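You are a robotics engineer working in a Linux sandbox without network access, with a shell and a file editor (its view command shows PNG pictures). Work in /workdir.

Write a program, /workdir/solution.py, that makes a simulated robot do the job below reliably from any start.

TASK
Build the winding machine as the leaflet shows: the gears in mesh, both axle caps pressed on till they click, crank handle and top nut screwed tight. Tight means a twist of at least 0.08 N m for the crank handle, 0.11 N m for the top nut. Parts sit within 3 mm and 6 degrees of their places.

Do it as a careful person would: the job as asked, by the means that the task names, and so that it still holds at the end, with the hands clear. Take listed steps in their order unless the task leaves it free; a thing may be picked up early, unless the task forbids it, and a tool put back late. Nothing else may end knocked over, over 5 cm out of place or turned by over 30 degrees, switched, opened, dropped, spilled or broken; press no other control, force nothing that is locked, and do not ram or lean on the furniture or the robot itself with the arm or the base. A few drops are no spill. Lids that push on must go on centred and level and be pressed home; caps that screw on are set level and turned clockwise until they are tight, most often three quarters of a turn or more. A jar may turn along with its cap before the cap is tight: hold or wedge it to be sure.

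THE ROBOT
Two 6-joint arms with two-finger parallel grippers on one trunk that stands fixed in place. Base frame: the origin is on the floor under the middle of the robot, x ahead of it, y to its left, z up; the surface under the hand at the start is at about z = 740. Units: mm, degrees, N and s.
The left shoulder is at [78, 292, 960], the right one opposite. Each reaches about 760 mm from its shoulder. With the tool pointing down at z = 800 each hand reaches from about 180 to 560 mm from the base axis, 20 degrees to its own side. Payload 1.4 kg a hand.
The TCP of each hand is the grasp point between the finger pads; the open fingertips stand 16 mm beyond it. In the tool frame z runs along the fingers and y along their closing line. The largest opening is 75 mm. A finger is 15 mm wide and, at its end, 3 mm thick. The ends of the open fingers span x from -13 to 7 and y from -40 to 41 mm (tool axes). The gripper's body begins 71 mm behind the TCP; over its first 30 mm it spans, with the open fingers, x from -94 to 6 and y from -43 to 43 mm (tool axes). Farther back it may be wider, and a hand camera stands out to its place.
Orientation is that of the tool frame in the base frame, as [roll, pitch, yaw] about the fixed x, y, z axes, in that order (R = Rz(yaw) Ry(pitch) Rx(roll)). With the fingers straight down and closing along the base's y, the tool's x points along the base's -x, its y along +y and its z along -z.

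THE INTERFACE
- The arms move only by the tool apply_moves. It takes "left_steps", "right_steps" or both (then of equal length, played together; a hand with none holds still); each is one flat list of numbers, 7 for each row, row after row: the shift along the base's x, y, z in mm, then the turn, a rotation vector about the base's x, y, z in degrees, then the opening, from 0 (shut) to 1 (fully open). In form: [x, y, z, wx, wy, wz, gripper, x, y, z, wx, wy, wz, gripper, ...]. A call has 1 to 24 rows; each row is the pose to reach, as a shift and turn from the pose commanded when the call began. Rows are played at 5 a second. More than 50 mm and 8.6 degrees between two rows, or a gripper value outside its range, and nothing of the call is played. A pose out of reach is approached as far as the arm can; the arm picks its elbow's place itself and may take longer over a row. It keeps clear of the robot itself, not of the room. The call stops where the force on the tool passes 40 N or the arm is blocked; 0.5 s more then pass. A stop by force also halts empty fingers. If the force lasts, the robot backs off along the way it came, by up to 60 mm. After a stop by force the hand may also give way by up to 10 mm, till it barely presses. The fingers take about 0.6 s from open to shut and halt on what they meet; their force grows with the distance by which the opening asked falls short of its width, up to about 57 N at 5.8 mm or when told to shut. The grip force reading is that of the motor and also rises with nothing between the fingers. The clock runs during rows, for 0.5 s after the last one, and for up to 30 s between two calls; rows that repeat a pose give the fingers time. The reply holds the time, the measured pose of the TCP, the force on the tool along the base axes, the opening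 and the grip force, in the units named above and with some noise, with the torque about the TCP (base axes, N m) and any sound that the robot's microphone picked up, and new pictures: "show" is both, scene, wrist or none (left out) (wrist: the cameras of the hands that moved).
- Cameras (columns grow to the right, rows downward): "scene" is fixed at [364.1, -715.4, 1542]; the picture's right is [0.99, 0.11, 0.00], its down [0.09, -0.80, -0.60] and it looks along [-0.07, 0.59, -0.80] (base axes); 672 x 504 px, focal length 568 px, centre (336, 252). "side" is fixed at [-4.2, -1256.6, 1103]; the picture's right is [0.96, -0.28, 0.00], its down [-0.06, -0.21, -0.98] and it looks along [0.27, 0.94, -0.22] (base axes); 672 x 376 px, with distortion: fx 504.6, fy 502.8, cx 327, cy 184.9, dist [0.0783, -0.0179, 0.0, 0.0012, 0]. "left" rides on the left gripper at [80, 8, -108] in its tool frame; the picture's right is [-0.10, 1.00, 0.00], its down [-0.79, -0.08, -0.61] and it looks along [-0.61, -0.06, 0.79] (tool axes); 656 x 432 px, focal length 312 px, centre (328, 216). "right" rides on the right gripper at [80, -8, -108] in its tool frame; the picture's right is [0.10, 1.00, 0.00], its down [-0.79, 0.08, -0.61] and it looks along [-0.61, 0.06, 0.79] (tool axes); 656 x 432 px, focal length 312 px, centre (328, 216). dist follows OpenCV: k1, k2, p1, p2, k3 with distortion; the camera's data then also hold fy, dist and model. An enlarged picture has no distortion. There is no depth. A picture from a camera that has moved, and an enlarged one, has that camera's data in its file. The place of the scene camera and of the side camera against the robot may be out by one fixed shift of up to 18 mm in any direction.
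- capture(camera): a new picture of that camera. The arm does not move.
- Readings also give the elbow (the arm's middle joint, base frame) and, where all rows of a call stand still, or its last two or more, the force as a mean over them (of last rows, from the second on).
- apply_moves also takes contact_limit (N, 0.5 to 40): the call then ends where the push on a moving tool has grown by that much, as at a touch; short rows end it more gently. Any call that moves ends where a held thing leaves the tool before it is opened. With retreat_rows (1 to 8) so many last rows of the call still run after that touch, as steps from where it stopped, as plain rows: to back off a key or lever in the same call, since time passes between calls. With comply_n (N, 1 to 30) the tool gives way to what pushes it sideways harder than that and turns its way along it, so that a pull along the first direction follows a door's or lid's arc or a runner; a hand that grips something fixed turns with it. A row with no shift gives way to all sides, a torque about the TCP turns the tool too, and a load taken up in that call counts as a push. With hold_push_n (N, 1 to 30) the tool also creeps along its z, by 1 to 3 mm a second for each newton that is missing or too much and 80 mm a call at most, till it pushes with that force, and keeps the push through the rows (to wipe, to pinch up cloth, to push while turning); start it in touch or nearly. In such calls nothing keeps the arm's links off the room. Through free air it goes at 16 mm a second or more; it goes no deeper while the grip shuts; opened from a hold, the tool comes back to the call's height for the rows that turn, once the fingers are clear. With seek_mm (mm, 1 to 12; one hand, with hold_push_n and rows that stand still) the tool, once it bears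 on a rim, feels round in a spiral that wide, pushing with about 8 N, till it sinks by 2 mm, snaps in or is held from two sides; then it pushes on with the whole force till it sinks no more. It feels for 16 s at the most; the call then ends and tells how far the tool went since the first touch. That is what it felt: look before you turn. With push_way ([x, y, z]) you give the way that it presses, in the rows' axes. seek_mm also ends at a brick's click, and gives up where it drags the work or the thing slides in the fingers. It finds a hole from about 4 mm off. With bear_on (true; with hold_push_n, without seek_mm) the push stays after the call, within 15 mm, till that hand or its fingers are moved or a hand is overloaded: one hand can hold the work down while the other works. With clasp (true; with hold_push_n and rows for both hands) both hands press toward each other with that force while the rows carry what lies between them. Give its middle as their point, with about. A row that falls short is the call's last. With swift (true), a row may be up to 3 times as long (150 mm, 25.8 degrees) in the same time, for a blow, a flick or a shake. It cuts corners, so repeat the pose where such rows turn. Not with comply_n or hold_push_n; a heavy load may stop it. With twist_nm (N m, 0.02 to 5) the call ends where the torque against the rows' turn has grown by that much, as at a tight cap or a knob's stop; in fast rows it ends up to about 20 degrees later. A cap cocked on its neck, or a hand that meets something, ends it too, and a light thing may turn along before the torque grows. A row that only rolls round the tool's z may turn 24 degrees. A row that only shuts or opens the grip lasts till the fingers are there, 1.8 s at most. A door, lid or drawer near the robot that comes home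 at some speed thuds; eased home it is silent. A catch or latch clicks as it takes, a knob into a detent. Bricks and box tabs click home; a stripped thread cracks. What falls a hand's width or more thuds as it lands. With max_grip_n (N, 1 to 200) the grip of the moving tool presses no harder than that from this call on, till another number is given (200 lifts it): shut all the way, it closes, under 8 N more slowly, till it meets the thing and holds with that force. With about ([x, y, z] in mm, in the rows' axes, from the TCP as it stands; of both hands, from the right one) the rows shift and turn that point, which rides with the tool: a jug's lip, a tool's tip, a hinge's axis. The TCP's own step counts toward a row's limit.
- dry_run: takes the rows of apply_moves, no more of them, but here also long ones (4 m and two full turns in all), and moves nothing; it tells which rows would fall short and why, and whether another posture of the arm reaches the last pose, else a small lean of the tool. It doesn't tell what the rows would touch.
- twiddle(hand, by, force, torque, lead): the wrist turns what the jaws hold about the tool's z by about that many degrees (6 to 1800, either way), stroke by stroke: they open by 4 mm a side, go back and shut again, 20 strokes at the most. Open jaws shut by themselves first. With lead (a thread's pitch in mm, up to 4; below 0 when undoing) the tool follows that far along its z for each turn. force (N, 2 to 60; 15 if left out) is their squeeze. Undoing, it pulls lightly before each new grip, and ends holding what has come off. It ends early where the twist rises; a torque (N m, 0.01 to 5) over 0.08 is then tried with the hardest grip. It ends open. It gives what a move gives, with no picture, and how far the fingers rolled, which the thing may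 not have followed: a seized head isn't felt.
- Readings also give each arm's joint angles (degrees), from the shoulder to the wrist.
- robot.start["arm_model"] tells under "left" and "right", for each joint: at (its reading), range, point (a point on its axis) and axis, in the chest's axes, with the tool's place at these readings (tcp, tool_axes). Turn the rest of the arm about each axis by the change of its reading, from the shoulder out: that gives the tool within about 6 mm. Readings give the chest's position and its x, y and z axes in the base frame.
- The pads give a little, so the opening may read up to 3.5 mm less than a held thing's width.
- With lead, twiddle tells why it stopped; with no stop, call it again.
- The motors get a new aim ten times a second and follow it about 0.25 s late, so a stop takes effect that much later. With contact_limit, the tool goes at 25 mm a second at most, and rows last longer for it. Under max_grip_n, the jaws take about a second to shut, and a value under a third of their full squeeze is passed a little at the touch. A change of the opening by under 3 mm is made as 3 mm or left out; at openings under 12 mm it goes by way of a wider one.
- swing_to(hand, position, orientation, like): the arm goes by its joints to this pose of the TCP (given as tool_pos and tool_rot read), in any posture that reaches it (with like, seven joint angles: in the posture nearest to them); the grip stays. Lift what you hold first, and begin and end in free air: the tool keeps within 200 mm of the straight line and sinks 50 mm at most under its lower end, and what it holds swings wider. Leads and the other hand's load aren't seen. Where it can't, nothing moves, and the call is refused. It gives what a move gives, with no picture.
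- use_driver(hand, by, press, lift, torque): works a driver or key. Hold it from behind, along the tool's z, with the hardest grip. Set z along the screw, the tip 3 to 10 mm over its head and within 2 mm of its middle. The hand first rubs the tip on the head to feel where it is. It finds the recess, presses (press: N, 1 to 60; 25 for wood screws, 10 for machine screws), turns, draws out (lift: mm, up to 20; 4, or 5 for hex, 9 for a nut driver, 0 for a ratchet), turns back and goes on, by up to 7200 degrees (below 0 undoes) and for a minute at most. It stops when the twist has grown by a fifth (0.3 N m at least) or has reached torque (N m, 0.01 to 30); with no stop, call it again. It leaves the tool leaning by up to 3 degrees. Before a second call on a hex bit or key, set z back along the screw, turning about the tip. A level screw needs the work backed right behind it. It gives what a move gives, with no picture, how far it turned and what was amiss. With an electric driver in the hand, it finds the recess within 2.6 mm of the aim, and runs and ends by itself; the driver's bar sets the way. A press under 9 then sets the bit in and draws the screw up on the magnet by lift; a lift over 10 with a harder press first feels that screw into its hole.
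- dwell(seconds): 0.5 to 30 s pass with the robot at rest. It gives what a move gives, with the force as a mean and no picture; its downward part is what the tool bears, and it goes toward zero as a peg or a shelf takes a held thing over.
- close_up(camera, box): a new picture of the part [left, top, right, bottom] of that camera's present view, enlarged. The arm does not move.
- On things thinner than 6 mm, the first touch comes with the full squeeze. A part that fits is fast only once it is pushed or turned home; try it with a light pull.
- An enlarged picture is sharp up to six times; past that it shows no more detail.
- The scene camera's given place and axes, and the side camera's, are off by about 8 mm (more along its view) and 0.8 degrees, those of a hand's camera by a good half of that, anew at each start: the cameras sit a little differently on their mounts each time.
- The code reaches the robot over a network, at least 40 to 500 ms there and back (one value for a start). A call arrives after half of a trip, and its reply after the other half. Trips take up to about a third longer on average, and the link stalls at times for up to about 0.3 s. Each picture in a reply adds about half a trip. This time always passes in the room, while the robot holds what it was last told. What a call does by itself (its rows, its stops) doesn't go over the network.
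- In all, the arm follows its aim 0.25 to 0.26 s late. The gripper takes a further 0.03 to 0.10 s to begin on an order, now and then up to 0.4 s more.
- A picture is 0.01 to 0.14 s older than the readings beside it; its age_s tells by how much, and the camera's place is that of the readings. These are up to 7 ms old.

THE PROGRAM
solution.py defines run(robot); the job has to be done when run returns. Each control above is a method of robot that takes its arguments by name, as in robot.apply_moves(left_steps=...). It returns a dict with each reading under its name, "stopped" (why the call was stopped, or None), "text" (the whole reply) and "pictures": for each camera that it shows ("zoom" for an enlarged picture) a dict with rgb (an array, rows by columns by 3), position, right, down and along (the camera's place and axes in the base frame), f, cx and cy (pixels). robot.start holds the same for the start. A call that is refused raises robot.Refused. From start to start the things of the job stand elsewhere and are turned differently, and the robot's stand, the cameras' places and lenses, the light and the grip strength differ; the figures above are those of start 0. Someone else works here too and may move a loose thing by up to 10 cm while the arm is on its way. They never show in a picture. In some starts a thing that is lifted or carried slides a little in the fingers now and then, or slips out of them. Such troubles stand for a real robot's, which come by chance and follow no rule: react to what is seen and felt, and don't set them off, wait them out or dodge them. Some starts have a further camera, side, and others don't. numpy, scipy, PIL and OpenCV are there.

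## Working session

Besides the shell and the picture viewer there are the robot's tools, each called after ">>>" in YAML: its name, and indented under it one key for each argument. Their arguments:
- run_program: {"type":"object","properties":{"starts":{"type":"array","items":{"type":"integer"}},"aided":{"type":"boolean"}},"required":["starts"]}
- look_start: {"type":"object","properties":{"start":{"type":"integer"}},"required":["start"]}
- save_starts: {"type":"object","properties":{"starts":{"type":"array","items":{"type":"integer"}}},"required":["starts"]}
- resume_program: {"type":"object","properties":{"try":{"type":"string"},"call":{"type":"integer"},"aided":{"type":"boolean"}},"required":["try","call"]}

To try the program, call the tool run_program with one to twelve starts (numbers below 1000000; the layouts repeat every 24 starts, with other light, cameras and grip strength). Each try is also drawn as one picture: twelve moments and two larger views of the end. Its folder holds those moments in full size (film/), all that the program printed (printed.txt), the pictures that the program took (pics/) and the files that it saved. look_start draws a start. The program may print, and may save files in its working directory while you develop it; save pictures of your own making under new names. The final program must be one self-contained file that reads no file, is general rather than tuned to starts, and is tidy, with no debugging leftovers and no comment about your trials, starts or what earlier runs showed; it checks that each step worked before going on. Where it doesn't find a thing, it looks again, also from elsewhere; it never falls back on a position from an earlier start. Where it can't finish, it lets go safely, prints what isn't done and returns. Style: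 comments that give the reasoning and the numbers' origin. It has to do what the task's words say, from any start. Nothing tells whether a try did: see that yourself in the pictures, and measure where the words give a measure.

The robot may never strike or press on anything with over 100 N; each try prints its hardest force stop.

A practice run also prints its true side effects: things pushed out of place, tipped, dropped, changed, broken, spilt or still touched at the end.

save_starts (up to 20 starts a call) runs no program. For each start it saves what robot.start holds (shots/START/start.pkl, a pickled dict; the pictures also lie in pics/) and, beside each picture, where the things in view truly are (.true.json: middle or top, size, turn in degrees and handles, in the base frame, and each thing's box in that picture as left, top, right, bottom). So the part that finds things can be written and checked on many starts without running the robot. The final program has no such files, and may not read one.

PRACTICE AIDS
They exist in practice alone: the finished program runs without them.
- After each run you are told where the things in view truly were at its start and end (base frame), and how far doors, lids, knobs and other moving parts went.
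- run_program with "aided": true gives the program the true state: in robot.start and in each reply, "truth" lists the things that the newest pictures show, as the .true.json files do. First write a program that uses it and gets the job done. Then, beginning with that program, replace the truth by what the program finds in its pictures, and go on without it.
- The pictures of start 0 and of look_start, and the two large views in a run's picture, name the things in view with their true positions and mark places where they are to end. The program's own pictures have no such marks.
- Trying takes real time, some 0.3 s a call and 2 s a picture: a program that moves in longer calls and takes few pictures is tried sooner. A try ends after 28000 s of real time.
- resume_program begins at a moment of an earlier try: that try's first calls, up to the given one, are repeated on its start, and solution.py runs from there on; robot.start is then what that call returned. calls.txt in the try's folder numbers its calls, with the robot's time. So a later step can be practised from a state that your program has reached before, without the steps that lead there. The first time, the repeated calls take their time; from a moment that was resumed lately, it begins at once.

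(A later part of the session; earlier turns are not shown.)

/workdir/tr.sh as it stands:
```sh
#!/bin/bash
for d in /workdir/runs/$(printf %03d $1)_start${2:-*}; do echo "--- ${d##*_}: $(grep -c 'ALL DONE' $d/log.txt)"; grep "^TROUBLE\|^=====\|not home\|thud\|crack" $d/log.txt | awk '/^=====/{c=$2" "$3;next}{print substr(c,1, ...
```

>>> run_program:
  starts: [17,41,36,26]
  aided: true

```text
start 17: the program ran to its end; ended at 380 s after 182 calls; force stops 0; side effects: gear winder handle is still touched; picture: runs/050_start17/film.png
truly, at the start (base frame, mm): machine base middle [324.0, -83.0, 816.0], turned -178.0 degrees; large gear middle [432.0, -276.0, 757.0], turned -172.0 degrees; idler gear middle [219.0, -287.0, 756.0], turned 175.0 degrees; spindle gear middle [468.0, -455.0, 780.0], turned -44.0 degrees; yarn plate middle [250.0, 193.0, 754.0], turned -81.0 degrees; winding core middle [416.0, 287.0, 776.0], turned -94.0 degrees; yarn guide middle [424.0, 341.0, 801.0], turned 5.0 degrees; axle cap middle [207.0, -421.0, 747.0], turned 43.0 degrees; axle cap middle [365.0, -364.0, 753.0], turned 32.0 degrees; crank handle middle [185.0, -388.0, 749.0], turned 36.0 degrees; top nut middle [471.0, 336.0, 754.0], turned -85.0 degrees; machine parts board middle [369.0, 277.0, 751.0], turned -85.0 degrees; gear board middle [369.0, -371.0, 749.0], turned -89.0 degrees; machine leaflet middle [649.0, -112.0, 873.0], turned -90.0 degrees
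truly, at the end (base frame, mm): machine base middle [324.0, -83.0, 816.0], turned -178.0 degrees; large gear middle [432.0, -276.0, 757.0], turned -172.0 degrees; idler gear middle [219.0, -287.0, 756.0], turned 175.0 degrees; spindle gear middle [468.0, -455.0, 780.0], turned -44.0 degrees; yarn plate middle [250.0, 193.0, 754.0], turned -81.0 degrees; winding core middle [416.0, 287.0, 776.0], turned -94.0 degrees; yarn guide middle [424.0, 341.0, 801.0], turned 5.0 degrees; axle cap middle [326.0, 16.0, 747.0], turned 83.0 degrees; axle cap middle [365.0, -364.0, 753.0], turned 32.0 degrees; crank handle middle [318.0, 20.0, 970.0], turned -162.0 degrees; top nut middle [471.0, 336.0, 754.0], turned -85.0 degrees; machine parts board middle [369.0, 277.0, 751.0], turned -85.0 degrees; machine leaflet middle [649.0, -112.0, 873.0], turned -90.0 degrees

start 41: the program ran to its end; ended at 367 s after 187 calls; force stops 0; side effects: gear winder handle is still touched; picture: runs/050_start41/film.png
truly, at the start (base frame, mm): machine base middle [324.0, -83.0, 816.0], turned -178.0 degrees; large gear middle [432.0, -276.0, 757.0], turned -172.0 degrees; idler gear middle [219.0, -287.0, 756.0], turned 175.0 degrees; spindle gear middle [468.0, -455.0, 780.0], turned -44.0 degrees; yarn plate middle [250.0, 192.0, 754.0], turned -81.0 degrees; winding core middle [417.0, 286.0, 776.0], turned -94.0 degrees; yarn guide middle [424.0, 341.0, 801.0], turned 5.0 degrees; axle cap middle [207.0, -421.0, 747.0], turned 43.0 degrees; axle cap middle [365.0, -364.0, 753.0], turned 32.0 degrees; crank handle middle [185.0, -388.0, 749.0], turned 36.0 degrees; top nut middle [471.0, 336.0, 754.0], turned -85.0 degrees; gear board middle [369.0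, -371.0, 749.0], turned -89.0 degrees; machine parts board middle [369.0, 276.0, 751.0], turned -85.0 degrees; machine leaflet middle [649.0, -112.0, 873.0], turned -90.0 degrees
truly, at the end (base frame, mm): machine base middle [324.0, -83.0, 816.0], turned -178.0 degrees; large gear middle [432.0, -276.0, 757.0], turned -172.0 degrees; idler gear middle [219.0, -287.0, 756.0], turned 175.0 degrees; spindle gear middle [468.0, -455.0, 780.0], turned -44.0 degrees; yarn plate middle [250.0, 192.0, 754.0], turned -81.0 degrees; winding core middle [417.0, 286.0, 776.0], turned -94.0 degrees; yarn guide middle [424.0, 341.0, 801.0], turned 5.0 degrees; axle cap middle [324.0, 15.0, 747.0], turned 83.0 degrees; axle cap middle [365.0, -364.0, 753.0], turned 32.0 degrees; crank handle middle [339.0, -140.0, 1011.0], turned -105.0 degrees; top nut middle [471.0, 336.0, 754.0], turned -85.0 degrees; machine parts board middle [369.0, 276.0, 751.0], turned -85.0 degrees; gear board middle [369.0, -371.0, 749.0], turned -89.0 degrees; machine leaflet middle [649.0, -112.0, 873.0], turned -90.0 degrees

start 36: the program ran to its end; ended at 260 s after 152 calls; force stops 0; side effects: none; picture: runs/050_start36/film.png
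truly, at the start (base frame, mm): machine base middle [501.0, 66.0, 816.0], turned -160.0 degrees; large gear middle [601.0, -175.0, 757.0], turned -17.0 degrees; idler gear middle [465.0, -211.0, 757.0], turned 10.0 degrees; spindle gear middle [415.0, -363.0, 778.0], turned -28.0 degrees; yarn plate middle [557.0, 297.0, 754.0], turned -108.0 degrees; winding core middle [541.0, 474.0, 774.0], turned -15.0 degrees; yarn guide middle [578.0, 395.0, 801.0], turned -18.0 degrees; axle cap middle [398.0, -175.0, 753.0], turned -49.0 degrees; axle cap middle [360.0, -272.0, 747.0], turned 146.0 degrees; crank handle middle [690.0, -320.0, 749.0], turned 25.0 degrees; top nut middle [442.0, 273.0, 754.0], turned -175.0 degrees; machine parts board middle [503.0, 356.0, 751.0], turned -108.0 degrees; gear board middle [522.0, -236.0, 749.0], turned -88.0 degrees
truly, at the end (base frame, mm): machine base middle [501.0, 66.0, 816.0], turned -160.0 degrees; large gear middle [601.0, -175.0, 757.0], turned -17.0 degrees; idler gear middle [465.0, -211.0, 757.0], turned 10.0 degrees; spindle gear middle [544.0, 81.0, 798.0], turned 39.0 degrees; yarn plate middle [557.0, 297.0, 754.0], turned -108.0 degrees; winding core middle [541.0, 474.0, 774.0], turned -15.0 degrees; yarn guide middle [578.0, 395.0, 801.0], turned -18.0 degrees; axle cap middle [398.0, -175.0, 753.0], turned -49.0 degrees; axle cap middle [360.0, -272.0, 747.0], turned 146.0 degrees; crank handle middle [690.0, -320.0, 749.0], turned 25.0 degrees; top nut middle [442.0, 273.0, 754.0], turned -175.0 degrees; machine leaflet middle [800.0, 62.0, 873.0], turned -90.0 degrees; machine parts board middle [503.0, 356.0, 751.0], turned -108.0 degrees; gear board middle [522.0, -236.0, 749.0], turned -88.0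 degrees

start 26: the program ran to its end; ended at 141 s after 69 calls; force stops 0; side effects: none; picture: runs/050_start26/film.png
truly, at the start (base frame, mm): machine base middle [497.0, -49.0, 816.0], turned -70.0 degrees; large gear middle [616.0, -447.0, 757.0], turned 8.0 degrees; idler gear middle [345.0, -453.0, 756.0], turned -36.0 degrees; spindle gear middle [496.0, -259.0, 780.0], turned -12.0 degrees; yarn plate middle [517.0, 214.0, 754.0], turned 28.0 degrees; winding core middle [321.0, 201.0, 774.0], turned 137.0 degrees; yarn guide middle [510.0, 368.0, 801.0], turned 9.0 degrees; axle cap middle [377.0, -366.0, 753.0], turned 149.0 degrees; axle cap middle [361.0, -261.0, 753.0], turned 67.0 degrees; crank handle middle [602.0, -317.0, 755.0], turned 171.0 degrees; top nut middle [600.0, 365.0, 752.0], turned -90.0 degrees; machine parts board middle [460.0, 300.0, 751.0], turned -81.0 degrees; gear board middle [478.0, -345.0, 749.0], turned -93.0 degrees
truly, at the end (base frame, mm): machine base middle [497.0, -49.0, 816.0], turned -70.0 degrees; large gear middle [616.0, -447.0, 757.0], turned 8.0 degrees; idler gear middle [345.0, -453.0, 756.0], turned -36.0 degrees; spindle gear middle [496.0, -259.0, 780.0], turned -12.0 degrees; yarn plate middle [517.0, 214.0, 754.0], turned 28.0 degrees; winding core middle [321.0, 201.0, 774.0], turned 137.0 degrees; yarn guide middle [510.0, 368.0, 801.0], turned 9.0 degrees; axle cap middle [377.0, -366.0, 753.0], turned 149.0 degrees; axle cap middle [361.0, -261.0, 753.0], turned 67.0 degrees; crank handle middle [602.0, -317.0, 755.0], turned 171.0 degrees; top nut middle [600.0, 365.0, 752.0], turned -90.0 degrees; machine parts board middle [460.0, 300.0, 751.0], turned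 -81.0 degrees; gear board middle [478.0, -345.0, 749.0], turned -93.0 degrees
```

```bash
cd /workdir; N=5 ./tr.sh 50; cat build.py; python3 build.py | tail -1; awk 'length>120{print FILENAME":"FNR": "$0}' src/*.py | grep -v "print('"
```

```text
--- start17: 1
--- start26: 1
--- start36: 1
--- start41: 1
"""joins src/*.py into one file; debug prints (single quotes) are dropped"""
import glob,re,sys
out=[]
for f in sorted(glob.glob('/workdir/src/?_*.py')):
    lines=[l for l in open(f).read().split('\n') if not re.match(r'from [a-z]_\w+ import \*',l) and not l.strip().startswith("print('")]
    out.append('\n'.join(lines).strip('\n'))
text='\n\n\n'.join(out)+'\n'
open(sys.argv[1] if sys.argv[1:] else '/workdir/final.py','w').write(text)
print(len(text.split('\n')),'lines;','long:',[i+1 for i,l in enumerate(text.split('\n')) if len(l)>120])
compile(text,'x','exec')
2643 lines; long: [205, 641, 784, 852, 900, 901, 907, 911, 917, 966, 1015, 1238, 1627, 1628, 1748, 1873, 1886, 2013, 2141, 2316, 2505, 2506]
src/b_shape.py:27:                 faces = [out * h > (e[2] - z) * dr for dr, h in zip(np.diff(self.r), np.diff(self.z))][max(i - 1, 0):i + 1]
src/d_arm.py:72:         self.clicked |= any("heard" in line and ("snap" in line or "click" in line) for line in reply["text"].splitlines())
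src/d_arm.py:215:             self.follow([self.q + t * step * shoulder for t in self.eased(abs(step * lever) / 2.5)], False, lead * shoulder)
src/d_arm.py:283:         wipes = np.c_[np.zeros((len(t), 3)), newtons * waves[:, :2] @ levers[:2, 3:5], roll * STIFFNESS[5] * waves[:, 2]]
src/e_parts.py:34: RIGHT_BOARD = Shape(Prism(rect(220, 280), 0, 6, posts=False), Prism(rect(27, 27), 6, 18, (80, -30), rims=[1]), period=360)
src/e_parts.py:35: LEFT_BOARD = Shape(Prism(rect(220, 280), 0, 6, posts=False), Prism(rect(30, 30), 6, 21, (-60, 60), rims=[1]), period=360)
src/e_parts.py:41: SPINDLE = Shape(Prism(teeth(12, 1.93, 2.32), 0, 10, posts=False), hub(13.5, 10, 40.3), Prism(rect(17.7, 17.7), 40.3, 67.7), bore(68), period=90)
src/e_parts.py:45:              Lathe([(4.95, 50), (4.95, 59.7)], hole=True, smooth=[0]), Prism(rect(20.5, 20.5), 0.3, 1.5, hole=True, rims=[], posts=False),
src/e_parts.py:51: HANDLE = Shape(Lathe([(1.9, 0), (2.4, 0.6), (2.4, 8), (8.3, 8), (8.4, 14), (10.45, 30), (10.45, 51.2), (8, 57), (0.3, 60)],
src/f_plan.py:31:          (-75, 30, -200), (-15, 30, -200), (45, 12, -113), (87, 16, -100), (104, 16, -117), (99, 16, -105), (87, 16, -134)]
src/f_plan.py:80:             free = min(free, out.max(1).min(initial=40.0), (low[:, 2] - self.ground(low)).min(), off_platform(low).min())
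src/g_sight.py:70:         fits = [fit(shape, P, pic, P, spread(0.7, 0.2), [(slab.shape, T)] + hands + [p for p in parts if p[1] is not P], (1.5, 0.8))
src/i_find.py:45:         red, yellow, bright = (F - np.median(table[table[:, 1] < np.percentile(table[:, 1], 10) + 0.08], 0)).transpose(2, 0, 1)
src/i_find.py:46:         # Typical (red, yellow): light wood 0.18, 0.31; dark 0.31, 0.32; brass 0.2, 0.66; caps 0.9, 0; boards -0.36, 0.21.
src/i_find.py:167:             if score > 0.4 and centred and self.fit_slab(arm, self.zoom(arm, apply(T, slab.shape.corners), 45), slab, T):
src/i_find.py:296:         if self.view(arm, part.mid, 280, -25 * SIDE[arm.hand], 0, [t for t in self.things.values() if t.known and t is not part]):
src/i_find.py:309:         last = part.mid[:2] if part.local[:3, 3].any() else np.array([x, y + (-330 if part.shape in (LARGE, IDLER, SPINDLE, CAP, HANDLE) else 330)])
src/j_carry.py:118:         Ts[:, :3, 3] = np.random.default_rng(0).uniform([300, -120, ABOVE_ALL + 10], [460, 120, ABOVE_ALL + 130], (len(Ts), 3))
src/j_carry.py:247:             heights = [z for z in np.arange(height, ABOVE_ALL - seat()[2, 3], 10) if leeway(arm.solve(raised(T, z))) > 8]
src/k_job.py:164:         Ts = np.array([tool(apply(part.pose, [0, 0, 13.6]), yaw, lean) @ pose(-tip) for yaw in YAWS for lean in (0, 12, 24)])
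src/l_run.py:20:             ("winding core", Seat(self.on_spindle(56.3), (0, 40, 88), window=(-5, -2, 0, 2, 5), carrier=spindle), self.put_core, None),
src/l_run.py:21:             ("top nut", Seat(self.on_base(TALL_X, DECK + 118), (5, 20, 40), **screwing), self.put_nut, self.tighten_nut),
```

```bash
cd /workdir; cat src/a_math.py src/c_world.py; sed -n 1,194p src/b_shape.py
```

```text
import collections
import contextlib
import functools
import itertools

import cv2
import numpy as np
from scipy.spatial.transform import Rotation

UP = np.array([0.0, 0.0, 1.0])
TABLE = 740.0


class Trouble(Exception):
    """A step did not go as planned; the text says what was seen or felt."""


# ---------------------------------------------------------------- poses (4 x 4, mm and degrees)

def rot(v):
    return Rotation.from_rotvec(np.asarray(v, float), degrees=True).as_matrix()


def rvec(R):
    return Rotation.from_matrix(R).as_rotvec(degrees=True)


def unit(v):
    return np.asarray(v, float) / (np.linalg.norm(v) + 1e-12)


def pose(p=(0, 0, 0), R=np.eye(3)):
    T = np.eye(4)
    T[:3, :3], T[:3, 3] = R, p
    return T


def inv(T):
    return pose(-T[:3, :3].T @ T[:3, 3], T[:3, :3].T)


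def apply(T, P):
    return np.asarray(P, float) @ T[:3, :3].T + T[:3, 3]


def spin(deg):
    return pose(R=rot([0, 0, deg]))


def raised(T, mm):
    return pose([0, 0, mm]) @ T


def heading(v):
    return float(np.degrees(np.arctan2(v[1], v[0])))


def wrap(deg, period=360.0):
    return (deg + period / 2) % period - period / 2


def angle(a, b):
    return float(np.degrees(np.arccos(np.clip(unit(a) @ unit(b), -1, 1))))


def tip_onto(a, b):
    """The shortest turn that lays direction a onto b."""
    axis = np.cross(a, b)
    return rot(unit(axis if axis.any() else np.cross(a, [1, 0.3, 0])) * angle(a, b))


def twist(T):
    """How far a pose is turned about its z axis, once that axis is set upright."""
    return heading(tip_onto(T[:3, 2], UP) @ T[:3, 0])


def nudge(T, x, pivot):
    """T shifted by x[:3] and turned by x[3:] about the pivot."""
    R = rot(x[3:])
    return pose(pivot - R @ pivot + x[:3], R) @ T


def gap6(T, T0, point=(0, 0, 0)):
    """The nudge that takes T0 to T, told at a point of their own frame."""
    return np.r_[apply(T, point) - apply(T0, point), rvec(T[:3, :3] @ T0[:3, :3].T)]


def between(A, B, t):
    return nudge(A, gap6(B, A) * t, A[:3, 3])


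def spread(mm, deg):
    return np.diag(np.r_[np.broadcast_to(mm, 3), np.broadcast_to(deg, 3)].astype(float) ** 2)


# ---------------------------------------------------------------- the arms' geometry

SIDE = {"left": 1.0, "right": -1.0}
# Joint ranges from arm_model; the elbow is kept 25 degrees short of straight, where it loses control.
LOW = np.array([-148.0, -88, 25, -88, 2, -118])
HIGH = np.array([173.0, 118, 175, 88, 178, 118])
UPPER_ARM, FOREARM, FOREARM_BEND = 264.0, np.hypot(245, 60), np.arctan2(60, 245)


def tool(p, yaw=0.0, lean=0.0):
    """Fingers down, closing level. Yaw 0 has the camera on the robot's side; a positive lean
    points the fingers away from the camera."""
    return pose(p, rot([0, 0, yaw]) @ rot([0, -lean, 0]) @ np.diag([-1.0, 1, -1]))


def links(hand, q):
    """The tool's pose, and a point on each joint's axis and its direction. The numbers are those
    of arm_model with all joints turned back to zero."""
    s = SIDE[hand]
    points = np.array([[60, 0, 960], [80, 0, 960], [80, 0, 1224], [20, 0, 1469], [20, 0, 1543],
                       [20, 0, 1543]]) + [0, 300 * s, 0]
    axes = np.array([[0, 0, -s], [0, 1, 0], [0, 1, 0], [0, 1, 0], [-s, 0, 0], [0, 1, 0]])
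    M = np.eye(4)
    for i, R in enumerate(rot(axes * np.asarray(q)[:, None])):
        step = pose(points[i] - R @ points[i], R)
        points[i], axes[i] = apply(M, points[i]), M[:3, :3] @ axes[i]
        M = M @ step
    return M @ pose([64, 133.7 * s, 1543], np.array([[1, 0, 0], [0, 0, -s], [0, s, 0]])), points, axes


def fk(hand, q):
    return links(hand, q)[0]


def jacobian(hand, q, point):
    """Shift of a point that rides on the tool (mm) and turn (degrees) per degree of each joint."""
    _, points, axes = links(hand, q)
    return np.vstack([np.radians(np.cross(axes, point - points)).T, axes.T])


def ik(hand, T):
    """Joint angles with the elbow up, for one pose or a stack. Out of reach, the elbow reads straight."""
    s = SIDE[hand]
    x, z = T[..., :3, 0], T[..., :3, 2]
    wrist = T[..., :3, 3] - 44 * x - 166.3 * z - [60, 300 * s, 960]
    swing = np.arctan2(wrist[..., 1], wrist[..., 0])
    out = np.stack([np.cos(swing), np.sin(swing), 0 * swing], -1)
    pitch = (np.arctan2((z * out).sum(-1), z[..., 2]) + np.pi / 4) % (2 * np.pi) - np.pi / 4
    r = (wrist * out).sum(-1) - 20 - 74 * np.sin(pitch)
    h = wrist[..., 2] - 74 * np.cos(pitch)
    bend = np.arccos(np.clip((r * r + h * h - UPPER_ARM ** 2 - FOREARM ** 2) / (2 * UPPER_ARM * FOREARM), -1, 1))
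    shoulder = np.arctan2(r, h) - np.arctan2(FOREARM * np.sin(bend), UPPER_ARM + FOREARM * np.cos(bend))
    elbow = bend + FOREARM_BEND
    flap = np.arccos(np.clip(-s * (z * np.cross(UP, out)).sum(-1), -1, 1))
    x0 = np.cos(pitch)[..., None] * out - np.sin(pitch)[..., None] * UP
    roll = -s * np.arctan2((np.cross(x0, x) * z).sum(-1), (x0 * x).sum(-1))
    return np.degrees(np.stack([-s * swing, shoulder, elbow, pitch - shoulder - elbow, flap, roll], -1))


def leeway(q):
    """Degrees left to the nearest joint's end; below zero the pose is out of reach."""
    return np.minimum(q - LOW, HIGH - q).min(-1)


def hand_distance(P, gap):
    """Distance of points (tool frame) from the fingers, the rail, the motor and the camera on its
    stalk. The outline comes from the task's figures and from pictures of one hand by the other."""
    x, y, z = P[..., 0], np.abs(P[..., 1]), P[..., 2]
    back = np.interp(z, [-50, -39, -21, 1.6, 15], [-95, -66, -42, -16, -5])
    thick = np.interp(z, [-50, -40, -13, 15], [22, 17.5, 7.3, 3])

    def box(*d):
        d = np.stack(d)
        return np.linalg.norm(np.maximum(d, 0), axis=0) + np.minimum(d.max(0), 0)

    return np.minimum.reduce([
        box(np.maximum(x - 7, 0.65 * (back - x)), np.maximum(gap / 2 - y, y - gap / 2 - thick),
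            np.maximum(z - 15.5, -72 - z)),
        box(np.abs(x + 44) - 51, y - 50, np.abs(z + 72) - 13),
        box(np.hypot(x + 44, y) - 29, np.abs(z + 140) - 60),
        box(np.abs(x + 82) - 13, y - 16, np.abs(z + 95) - 12),
        box(np.abs(x - 30) - 50, y - 12, np.abs(z + 118) - 5),
        np.sqrt((x - 87) ** 2 + np.maximum(y - 8, 0) ** 2 + (z + 117) ** 2) - 17])
from b_shape import *

# ---------------------------------------------------------------- what is known about arms and things


class Belief:
    """One Kalman filter over both arms' errors and the poses of all things. The arms' readings are some
    degrees off, so each sighting of a thing that stands still also calibrates the arm that saw it."""

    def __init__(self):
        self.P = np.zeros((0, 0))
        self.members = []

    def enrol(self, member, sigma):
        n, k = len(self.P), len(sigma)
        self.P = np.pad(self.P, (0, k))
        self.P[n:, n:] = np.diag(np.square(sigma))
        self.members.append(member)
        return slice(n, n + k)

    def transform(self, at, rows, noise):
        """Makes the errors at this place a linear mix of all present errors, plus new noise."""
        self.P[at] = rows @ self.P
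        self.P[:, at] = self.P @ rows.T
        self.P[at, at] += noise

    def learn(self, J, prior, shift, posterior):
        """Takes in that the quantity J x, known to within prior, was found shifted and known better."""
        gain = self.P @ J.T @ np.linalg.inv(prior)
        self.P -= gain @ (prior - posterior) @ gain.T
        self.P = (self.P + self.P.T) / 2
        step = gain @ shift
        for m in self.members:
            m.correct(step[m.at])


def carried(turn, lever):
    """How a nudge in axes turned by turn, about a pivot at -lever from a point, moves that point."""
    J = np.kron(np.eye(2), turn)
    J[:3, 3:] = np.radians(np.cross(turn.T, lever)).T
    return J


class Thing:
    """A rigid thing that rests on the table (no parent), on another thing, or in a hand."""

    def __init__(self, belief, name, shape):
        self.belief, self.name, self.shape = belief, name, shape
        self.parent, self.local, self.known = None, pose(), False
        self.at = belief and belief.enrol(self, np.zeros(6))

    @property
    def pose(self):
        return self.local if self.parent is None else self.parent.pose @ self.local

    @property
    def mid(self):
        return apply(self.pose, self.shape.mid)

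    def correct(self, step):
        self.local = nudge(self.local, step, apply(self.local, self.shape.mid))

    def slopes(self, point):
        """How all errors in the filter shift a point that rides on this thing, and turn it."""
        if self.parent is None:
            J, frame = np.zeros((6, len(self.belief.P))), np.eye(3)
        else:
            J, frame = self.parent.slopes(point), self.parent.pose[:3, :3]
        J[:, self.at] += carried(frame, point - self.mid)
        return J

    def put(self, local, cov, parent=None):
        """Starts afresh from this pose in the parent's frame."""
        self.parent, self.local, self.known = parent, local, True
        self.belief.transform(self.at, np.zeros((6, len(self.belief.P))), cov)

    def hand_to(self, parent, cov):
        """From now on it moves with another parent; cov is how far it may shift in the change."""
        T, J = self.pose, self.slopes(self.mid)
        if parent is not None:
            J = np.kron(np.eye(2), parent.pose[:3, :3].T) @ (J - parent.slopes(self.mid))
            T = inv(parent.pose) @ T
        self.parent, self.local = parent, T
        self.belief.transform(self.at, J, cov)

    def equate(self, twin):
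        """Takes in that another thing's pose, found apart from this one's, is the same."""
        J, floor = self.slopes(self.mid) - twin.slopes(self.mid), spread(0.5, 0.1)
        self.belief.learn(J, J @ self.belief.P @ J.T + floor, gap6(twin.pose, self.pose, self.shape.mid), floor)

    def loosen(self, cov):
        self.belief.P[self.at, self.at] += cov

    def seen_from(self, camera):
        """Its pose in the camera's frame, that pose's slopes and its covariance. The added floor is what
        edges can't tell: above all its distance, which follows from an outline that is 0.13 mm in doubt."""
        mid, T = self.mid, inv(camera.pose) @ self.pose
        J = np.kron(np.eye(2), camera.pose[:3, :3].T) @ (self.slopes(mid) - camera.slopes(mid))
        sight = apply(T, self.shape.mid)
        floor = spread(0.08, 0.08 + 3 / self.shape.radius)
        floor[:3, :3] += np.outer(sight, sight) * (0.002 + 0.13 / self.shape.radius) ** 2
        return T, J, J @ self.belief.P @ J.T + floor

from a_math import *

# ---------------------------------------------------------------- solids and their visible edges


class Lathe:
    """A round solid, or a hole, from its (radius, height) profile; smooth lists rings without a crease."""

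    def __init__(self, profile, at=(0, 0), hole=False, smooth=()):
        self.r, self.z = np.array(profile, float).T
        self.z = self.z + 1e-6 * np.arange(len(self.z))
        self.at, self.hole, self.smooth = np.array([*at, 0.0]), hole, smooth

    def inside(self, P, m):
        r, z = np.hypot(P[..., 0] - self.at[0], P[..., 1] - self.at[1]), P[..., 2]
        pick = np.minimum if m > 0 else np.maximum
        wall = pick(np.interp(z - m, self.z, self.r), np.interp(z + m, self.z, self.r))
        return (r < wall - m) & (z > self.z[0] + m) & (z < self.z[-1] - m)

    def edges(self, eye, step):
        e = eye - self.at
        for i, (r, z) in enumerate(zip(self.r, self.z)):
            a = np.linspace(0, 2 * np.pi, int(np.clip(2 * np.pi * r / step, 16, 120)), endpoint=False)
            if i in self.smooth:
                # A ring without a crease shows only as an outline, where just one of its two faces is in view.
                out = e[0] * np.cos(a) + e[1] * np.sin(a) - r
                faces = [out * h > (e[2] - z) * dr for dr, h in zip(np.diff(self.r), np.diff(self.z))][max(i - 1, 0):i + 1]
                a = a[faces[0] != faces[-1]]
            yield np.c_[r * np.cos(a), r * np.sin(a), z + 0 * a] + self.at, np.c_[-np.sin(a), np.cos(a), 0 * a]
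        for r, z, dr, h in zip(self.r, self.z, np.diff(self.r), np.diff(self.z)):
            if h < max(1.4, 0.8 * step) or self.hole:
                continue
            # The outline of a cone is where the eye lies in its tangent plane.
            c = (r + dr / h * (e[2] - z)) / (np.hypot(e[0], e[1]) + 1e-6)
            if abs(c) < 0.97:
                n = int(np.clip(h / step, 1, 40))
                for a in np.arctan2(e[1], e[0]) + np.arccos(c) * np.array([1, -1]):
                    out = np.array([np.cos(a), np.sin(a), 0])
                    line = out * dr + UP * h
                    yield (self.at + out * r + UP * z + (np.arange(n)[:, None] + 0.5) / n * line,
                           np.tile(unit(line), (n, 1)))


class Prism:
    """An upright solid, or a hole, whose outline is star-shaped about its middle."""

    def __init__(self, outline, z0, z1, at=(0, 0), hole=False, rims=(0, 1), posts=True):
        self.outline, self.z, self.at = np.array(outline, float), (z0, z1), np.array([*at, 0.0])
        self.hole, self.rims, self.posts = hole, rims, posts
        t = np.linspace(0, 1, 200, endpoint=False)[None, :, None]
        p = (self.outline[:, None] * (1 - t) + np.roll(self.outline, -1, 0)[:, None] * t).reshape(-1, 2)
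        self.wall = np.interp(np.linspace(-np.pi, np.pi, 5761), np.arctan2(p[:, 1], p[:, 0]), np.hypot(*p.T),
                              period=2 * np.pi)

    def inside(self, P, m):
        x, y, z = P[..., 0] - self.at[0], P[..., 1] - self.at[1], P[..., 2]
        wall = self.wall[np.rint((np.arctan2(y, x) / np.pi + 1) * 2880).astype(int)]
        return (np.hypot(x, y) < wall - 2 * m) & (z > self.z[0] + m) & (z < self.z[1] - m)

    def edges(self, eye, step):
        d = np.roll(self.outline, -1, 0) - self.outline
        length = np.hypot(*d.T)
        n = np.clip(np.round(length / step), 1, 60).astype(int)
        i = np.repeat(np.arange(len(n)), n)
        t = (np.arange(len(i)) - np.repeat(np.cumsum(n) - n, n) + 0.5) / n[i]
        for rim in self.rims:
            yield (np.c_[self.outline[i] + t[:, None] * d[i], self.z[rim] + 0 * t] + self.at,
                   np.c_[d[i] / length[i, None], 0 * t])
        if self.posts:
            k = int(np.clip((self.z[1] - self.z[0]) / step, 1, 30))
            z = self.z[0] + (np.arange(k) + 0.5) / k * (self.z[1] - self.z[0])
            P = np.c_[np.repeat(self.outline, k, 0), np.tile(z, len(d))] + self.at
            yield P, np.tile(UP, (len(P), 1))


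class Bar:
    """An upright box whose edges are rounded: only its outline shows sharply."""
    hole = False

    def __init__(self, a, b, z0, z1, rounding):
        self.mid, self.rounding = UP * (z0 + z1) / 2, rounding
        self.half = np.array([a, b, z1 - z0]) / 2 - rounding

    def inside(self, P, m):
        return np.linalg.norm(np.maximum(np.abs(P - self.mid) - self.half, 0), axis=-1) < self.rounding - m

    def edges(self, eye, step):
        axes = np.eye(3)
        for along, i, j in ((0, 1, 2), (1, 2, 0), (2, 0, 1)):
            n = int(np.clip(2 * self.half[along] / step, 1, 60))
            for a, b in ((1, 1), (1, -1), (-1, 1), (-1, -1)):
                corner = self.mid + (a * axes[i] + b * axes[j]) * self.half
                out = unit(np.cross(axes[along], eye - corner))
                if out[i] * a * out[j] * b > -0.05:
                    out = out * np.sign(out[i] * a + out[j] * b)
                    t = (2 * np.arange(n)[:, None] + 1) / n - 1
                    yield corner + out * self.rounding + t * axes[along] * self.half, np.tile(axes[along], (n, 1))


class Eyelet:
    """A wire ring that stands in the y-z plane."""
    hole = False

    def __init__(self, height, radius, wire):
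        self.mid, self.radius, self.wire = UP * height, radius, wire

    def inside(self, P, m):
        return np.hypot(np.hypot(P[..., 1], P[..., 2] - self.mid[2]) - self.radius, P[..., 0]) < self.wire - m

    def edges(self, eye, step):
        a = np.linspace(0, 2 * np.pi, int(np.clip(2 * np.pi * self.radius / step, 12, 60)), endpoint=False)
        P = self.mid + self.radius * np.c_[0 * a, np.cos(a), np.sin(a)]
        along = np.c_[0 * a, -np.sin(a), np.cos(a)]
        side = np.cross(along, eye - P)
        side *= self.wire / (np.linalg.norm(side, axis=1)[:, None] + 1e-9)
        yield P + side, along
        yield P - side, along


def sight_lines(P, eye, lo, hi, steps):
    """Which lines from the points to the eye cross a box, and points along them inside it."""
    d = eye - P
    with np.errstate(divide="ignore", invalid="ignore"):
        a, b = (lo - P) / d, (hi - P) / d
    t0 = np.maximum(np.nanmax(np.minimum(a, b), 1), 0)
    t1 = np.minimum(np.nanmin(np.maximum(a, b), 1), 1)
    k = t1 > t0
    return k, P[k, None] + (t0[k, None] + (t1 - t0)[k, None] * steps)[..., None] * d[k, None]


class Shape:
    """Solids and holes about one axis. It looks the same after a turn by period (0: after any turn)."""

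    def __init__(self, *solids, period=0):
        self.solids, self.period = solids, period
        self.corners = np.vstack([p for s in solids for eye in np.eye(3)[:2] * 1e3 for p, _ in s.edges(eye, 6)])
        self.lo, self.hi = self.corners.min(0), self.corners.max(0)
        self.mid = np.array([0, 0, (self.lo[2] + self.hi[2]) / 2])
        self.radius = np.linalg.norm(self.corners - self.mid, axis=1).max()
        self._skin = None

    def inside(self, P, m=0.12):
        out = np.all((P > self.lo - 1) & (P < self.hi + 1), -1)
        Q = P[out]
        hit = np.zeros(len(Q), bool)
        for s in self.solids:
            hit = hit & ~s.inside(Q, -m) if s.hole else hit | s.inside(Q, m)
        out[out] = hit
        return out

    def skin(self):
        """Points a few millimetres apart all over it, for telling how near the hand comes."""
        if self._skin is None:
            step = float(np.clip(self.radius / 10, 3, 7))
            grid = np.stack(np.meshgrid(*[np.linspace(a, b, int((b - a) / step) + 2) for a, b in
                                          zip(self.lo, self.hi)]), -1).reshape(-1, 3)
            grid = grid[self.inside(grid, -0.3)]
            bare = ~(self.inside(grid + UP * step) & self.inside(grid - UP * step))
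            sides = [p for s in self.solids for eye in ([1e3, 0, 0], [0, 1e3, 0])
                     for p, _ in s.edges(np.array(eye), step)]
            P = np.vstack([grid[bare]] + sides)
            self._skin = P[np.unique(np.rint(P / step * 1.5), axis=0, return_index=True)[1]]
        return self._skin

    def hides(self, P, eye):
        k, Q = sight_lines(P, eye, self.lo, self.hi, np.linspace(0.05, 1, 28) ** 1.8)
        k[k] = self.inside(Q).any(1)
        return k

    def edges(self, eye, step):
        P, V = map(np.vstack, zip(*[e for s in self.solids for e in s.edges(eye, step)]))
        seen = ~self.hides(P, eye)
        return P[seen], V[seen]


class Fingers:
    """The fingers as their own camera sees them: a chain of edges in the tool frame, for a shut hand."""
    chain = np.array([(7.18, 17.53, -40), (6.27, 7.28, -13.31), (5.78, 2.73, 14.13), (5.78, 0, 14.13),
                      (1.27, 0, 14.17), (-4.94, 0, 14.04), (-16.07, 0, 1.6), (-46.15, 0, -45)])
    mid, radius, period = np.zeros(3), 60.0, 360

    def __init__(self):
        self.gap = 75.0

    def hides(self, P, eye):
        k, Q = sight_lines(P, eye, np.array([-100, -65, -85]), np.array([10, 65, 18]), np.linspace(0.01, 1, 40) ** 1.5)
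        k[k] = (hand_distance(Q, self.gap) < 0.8).any(1)
        return k

    def edges(self, eye, step):
        P, V = [], []
        for side in (1, -1):
            chain = (self.chain + [0, self.gap / 2, 0]) * [1, side, 1]
            for a, b in zip(chain, chain[1:]):
```

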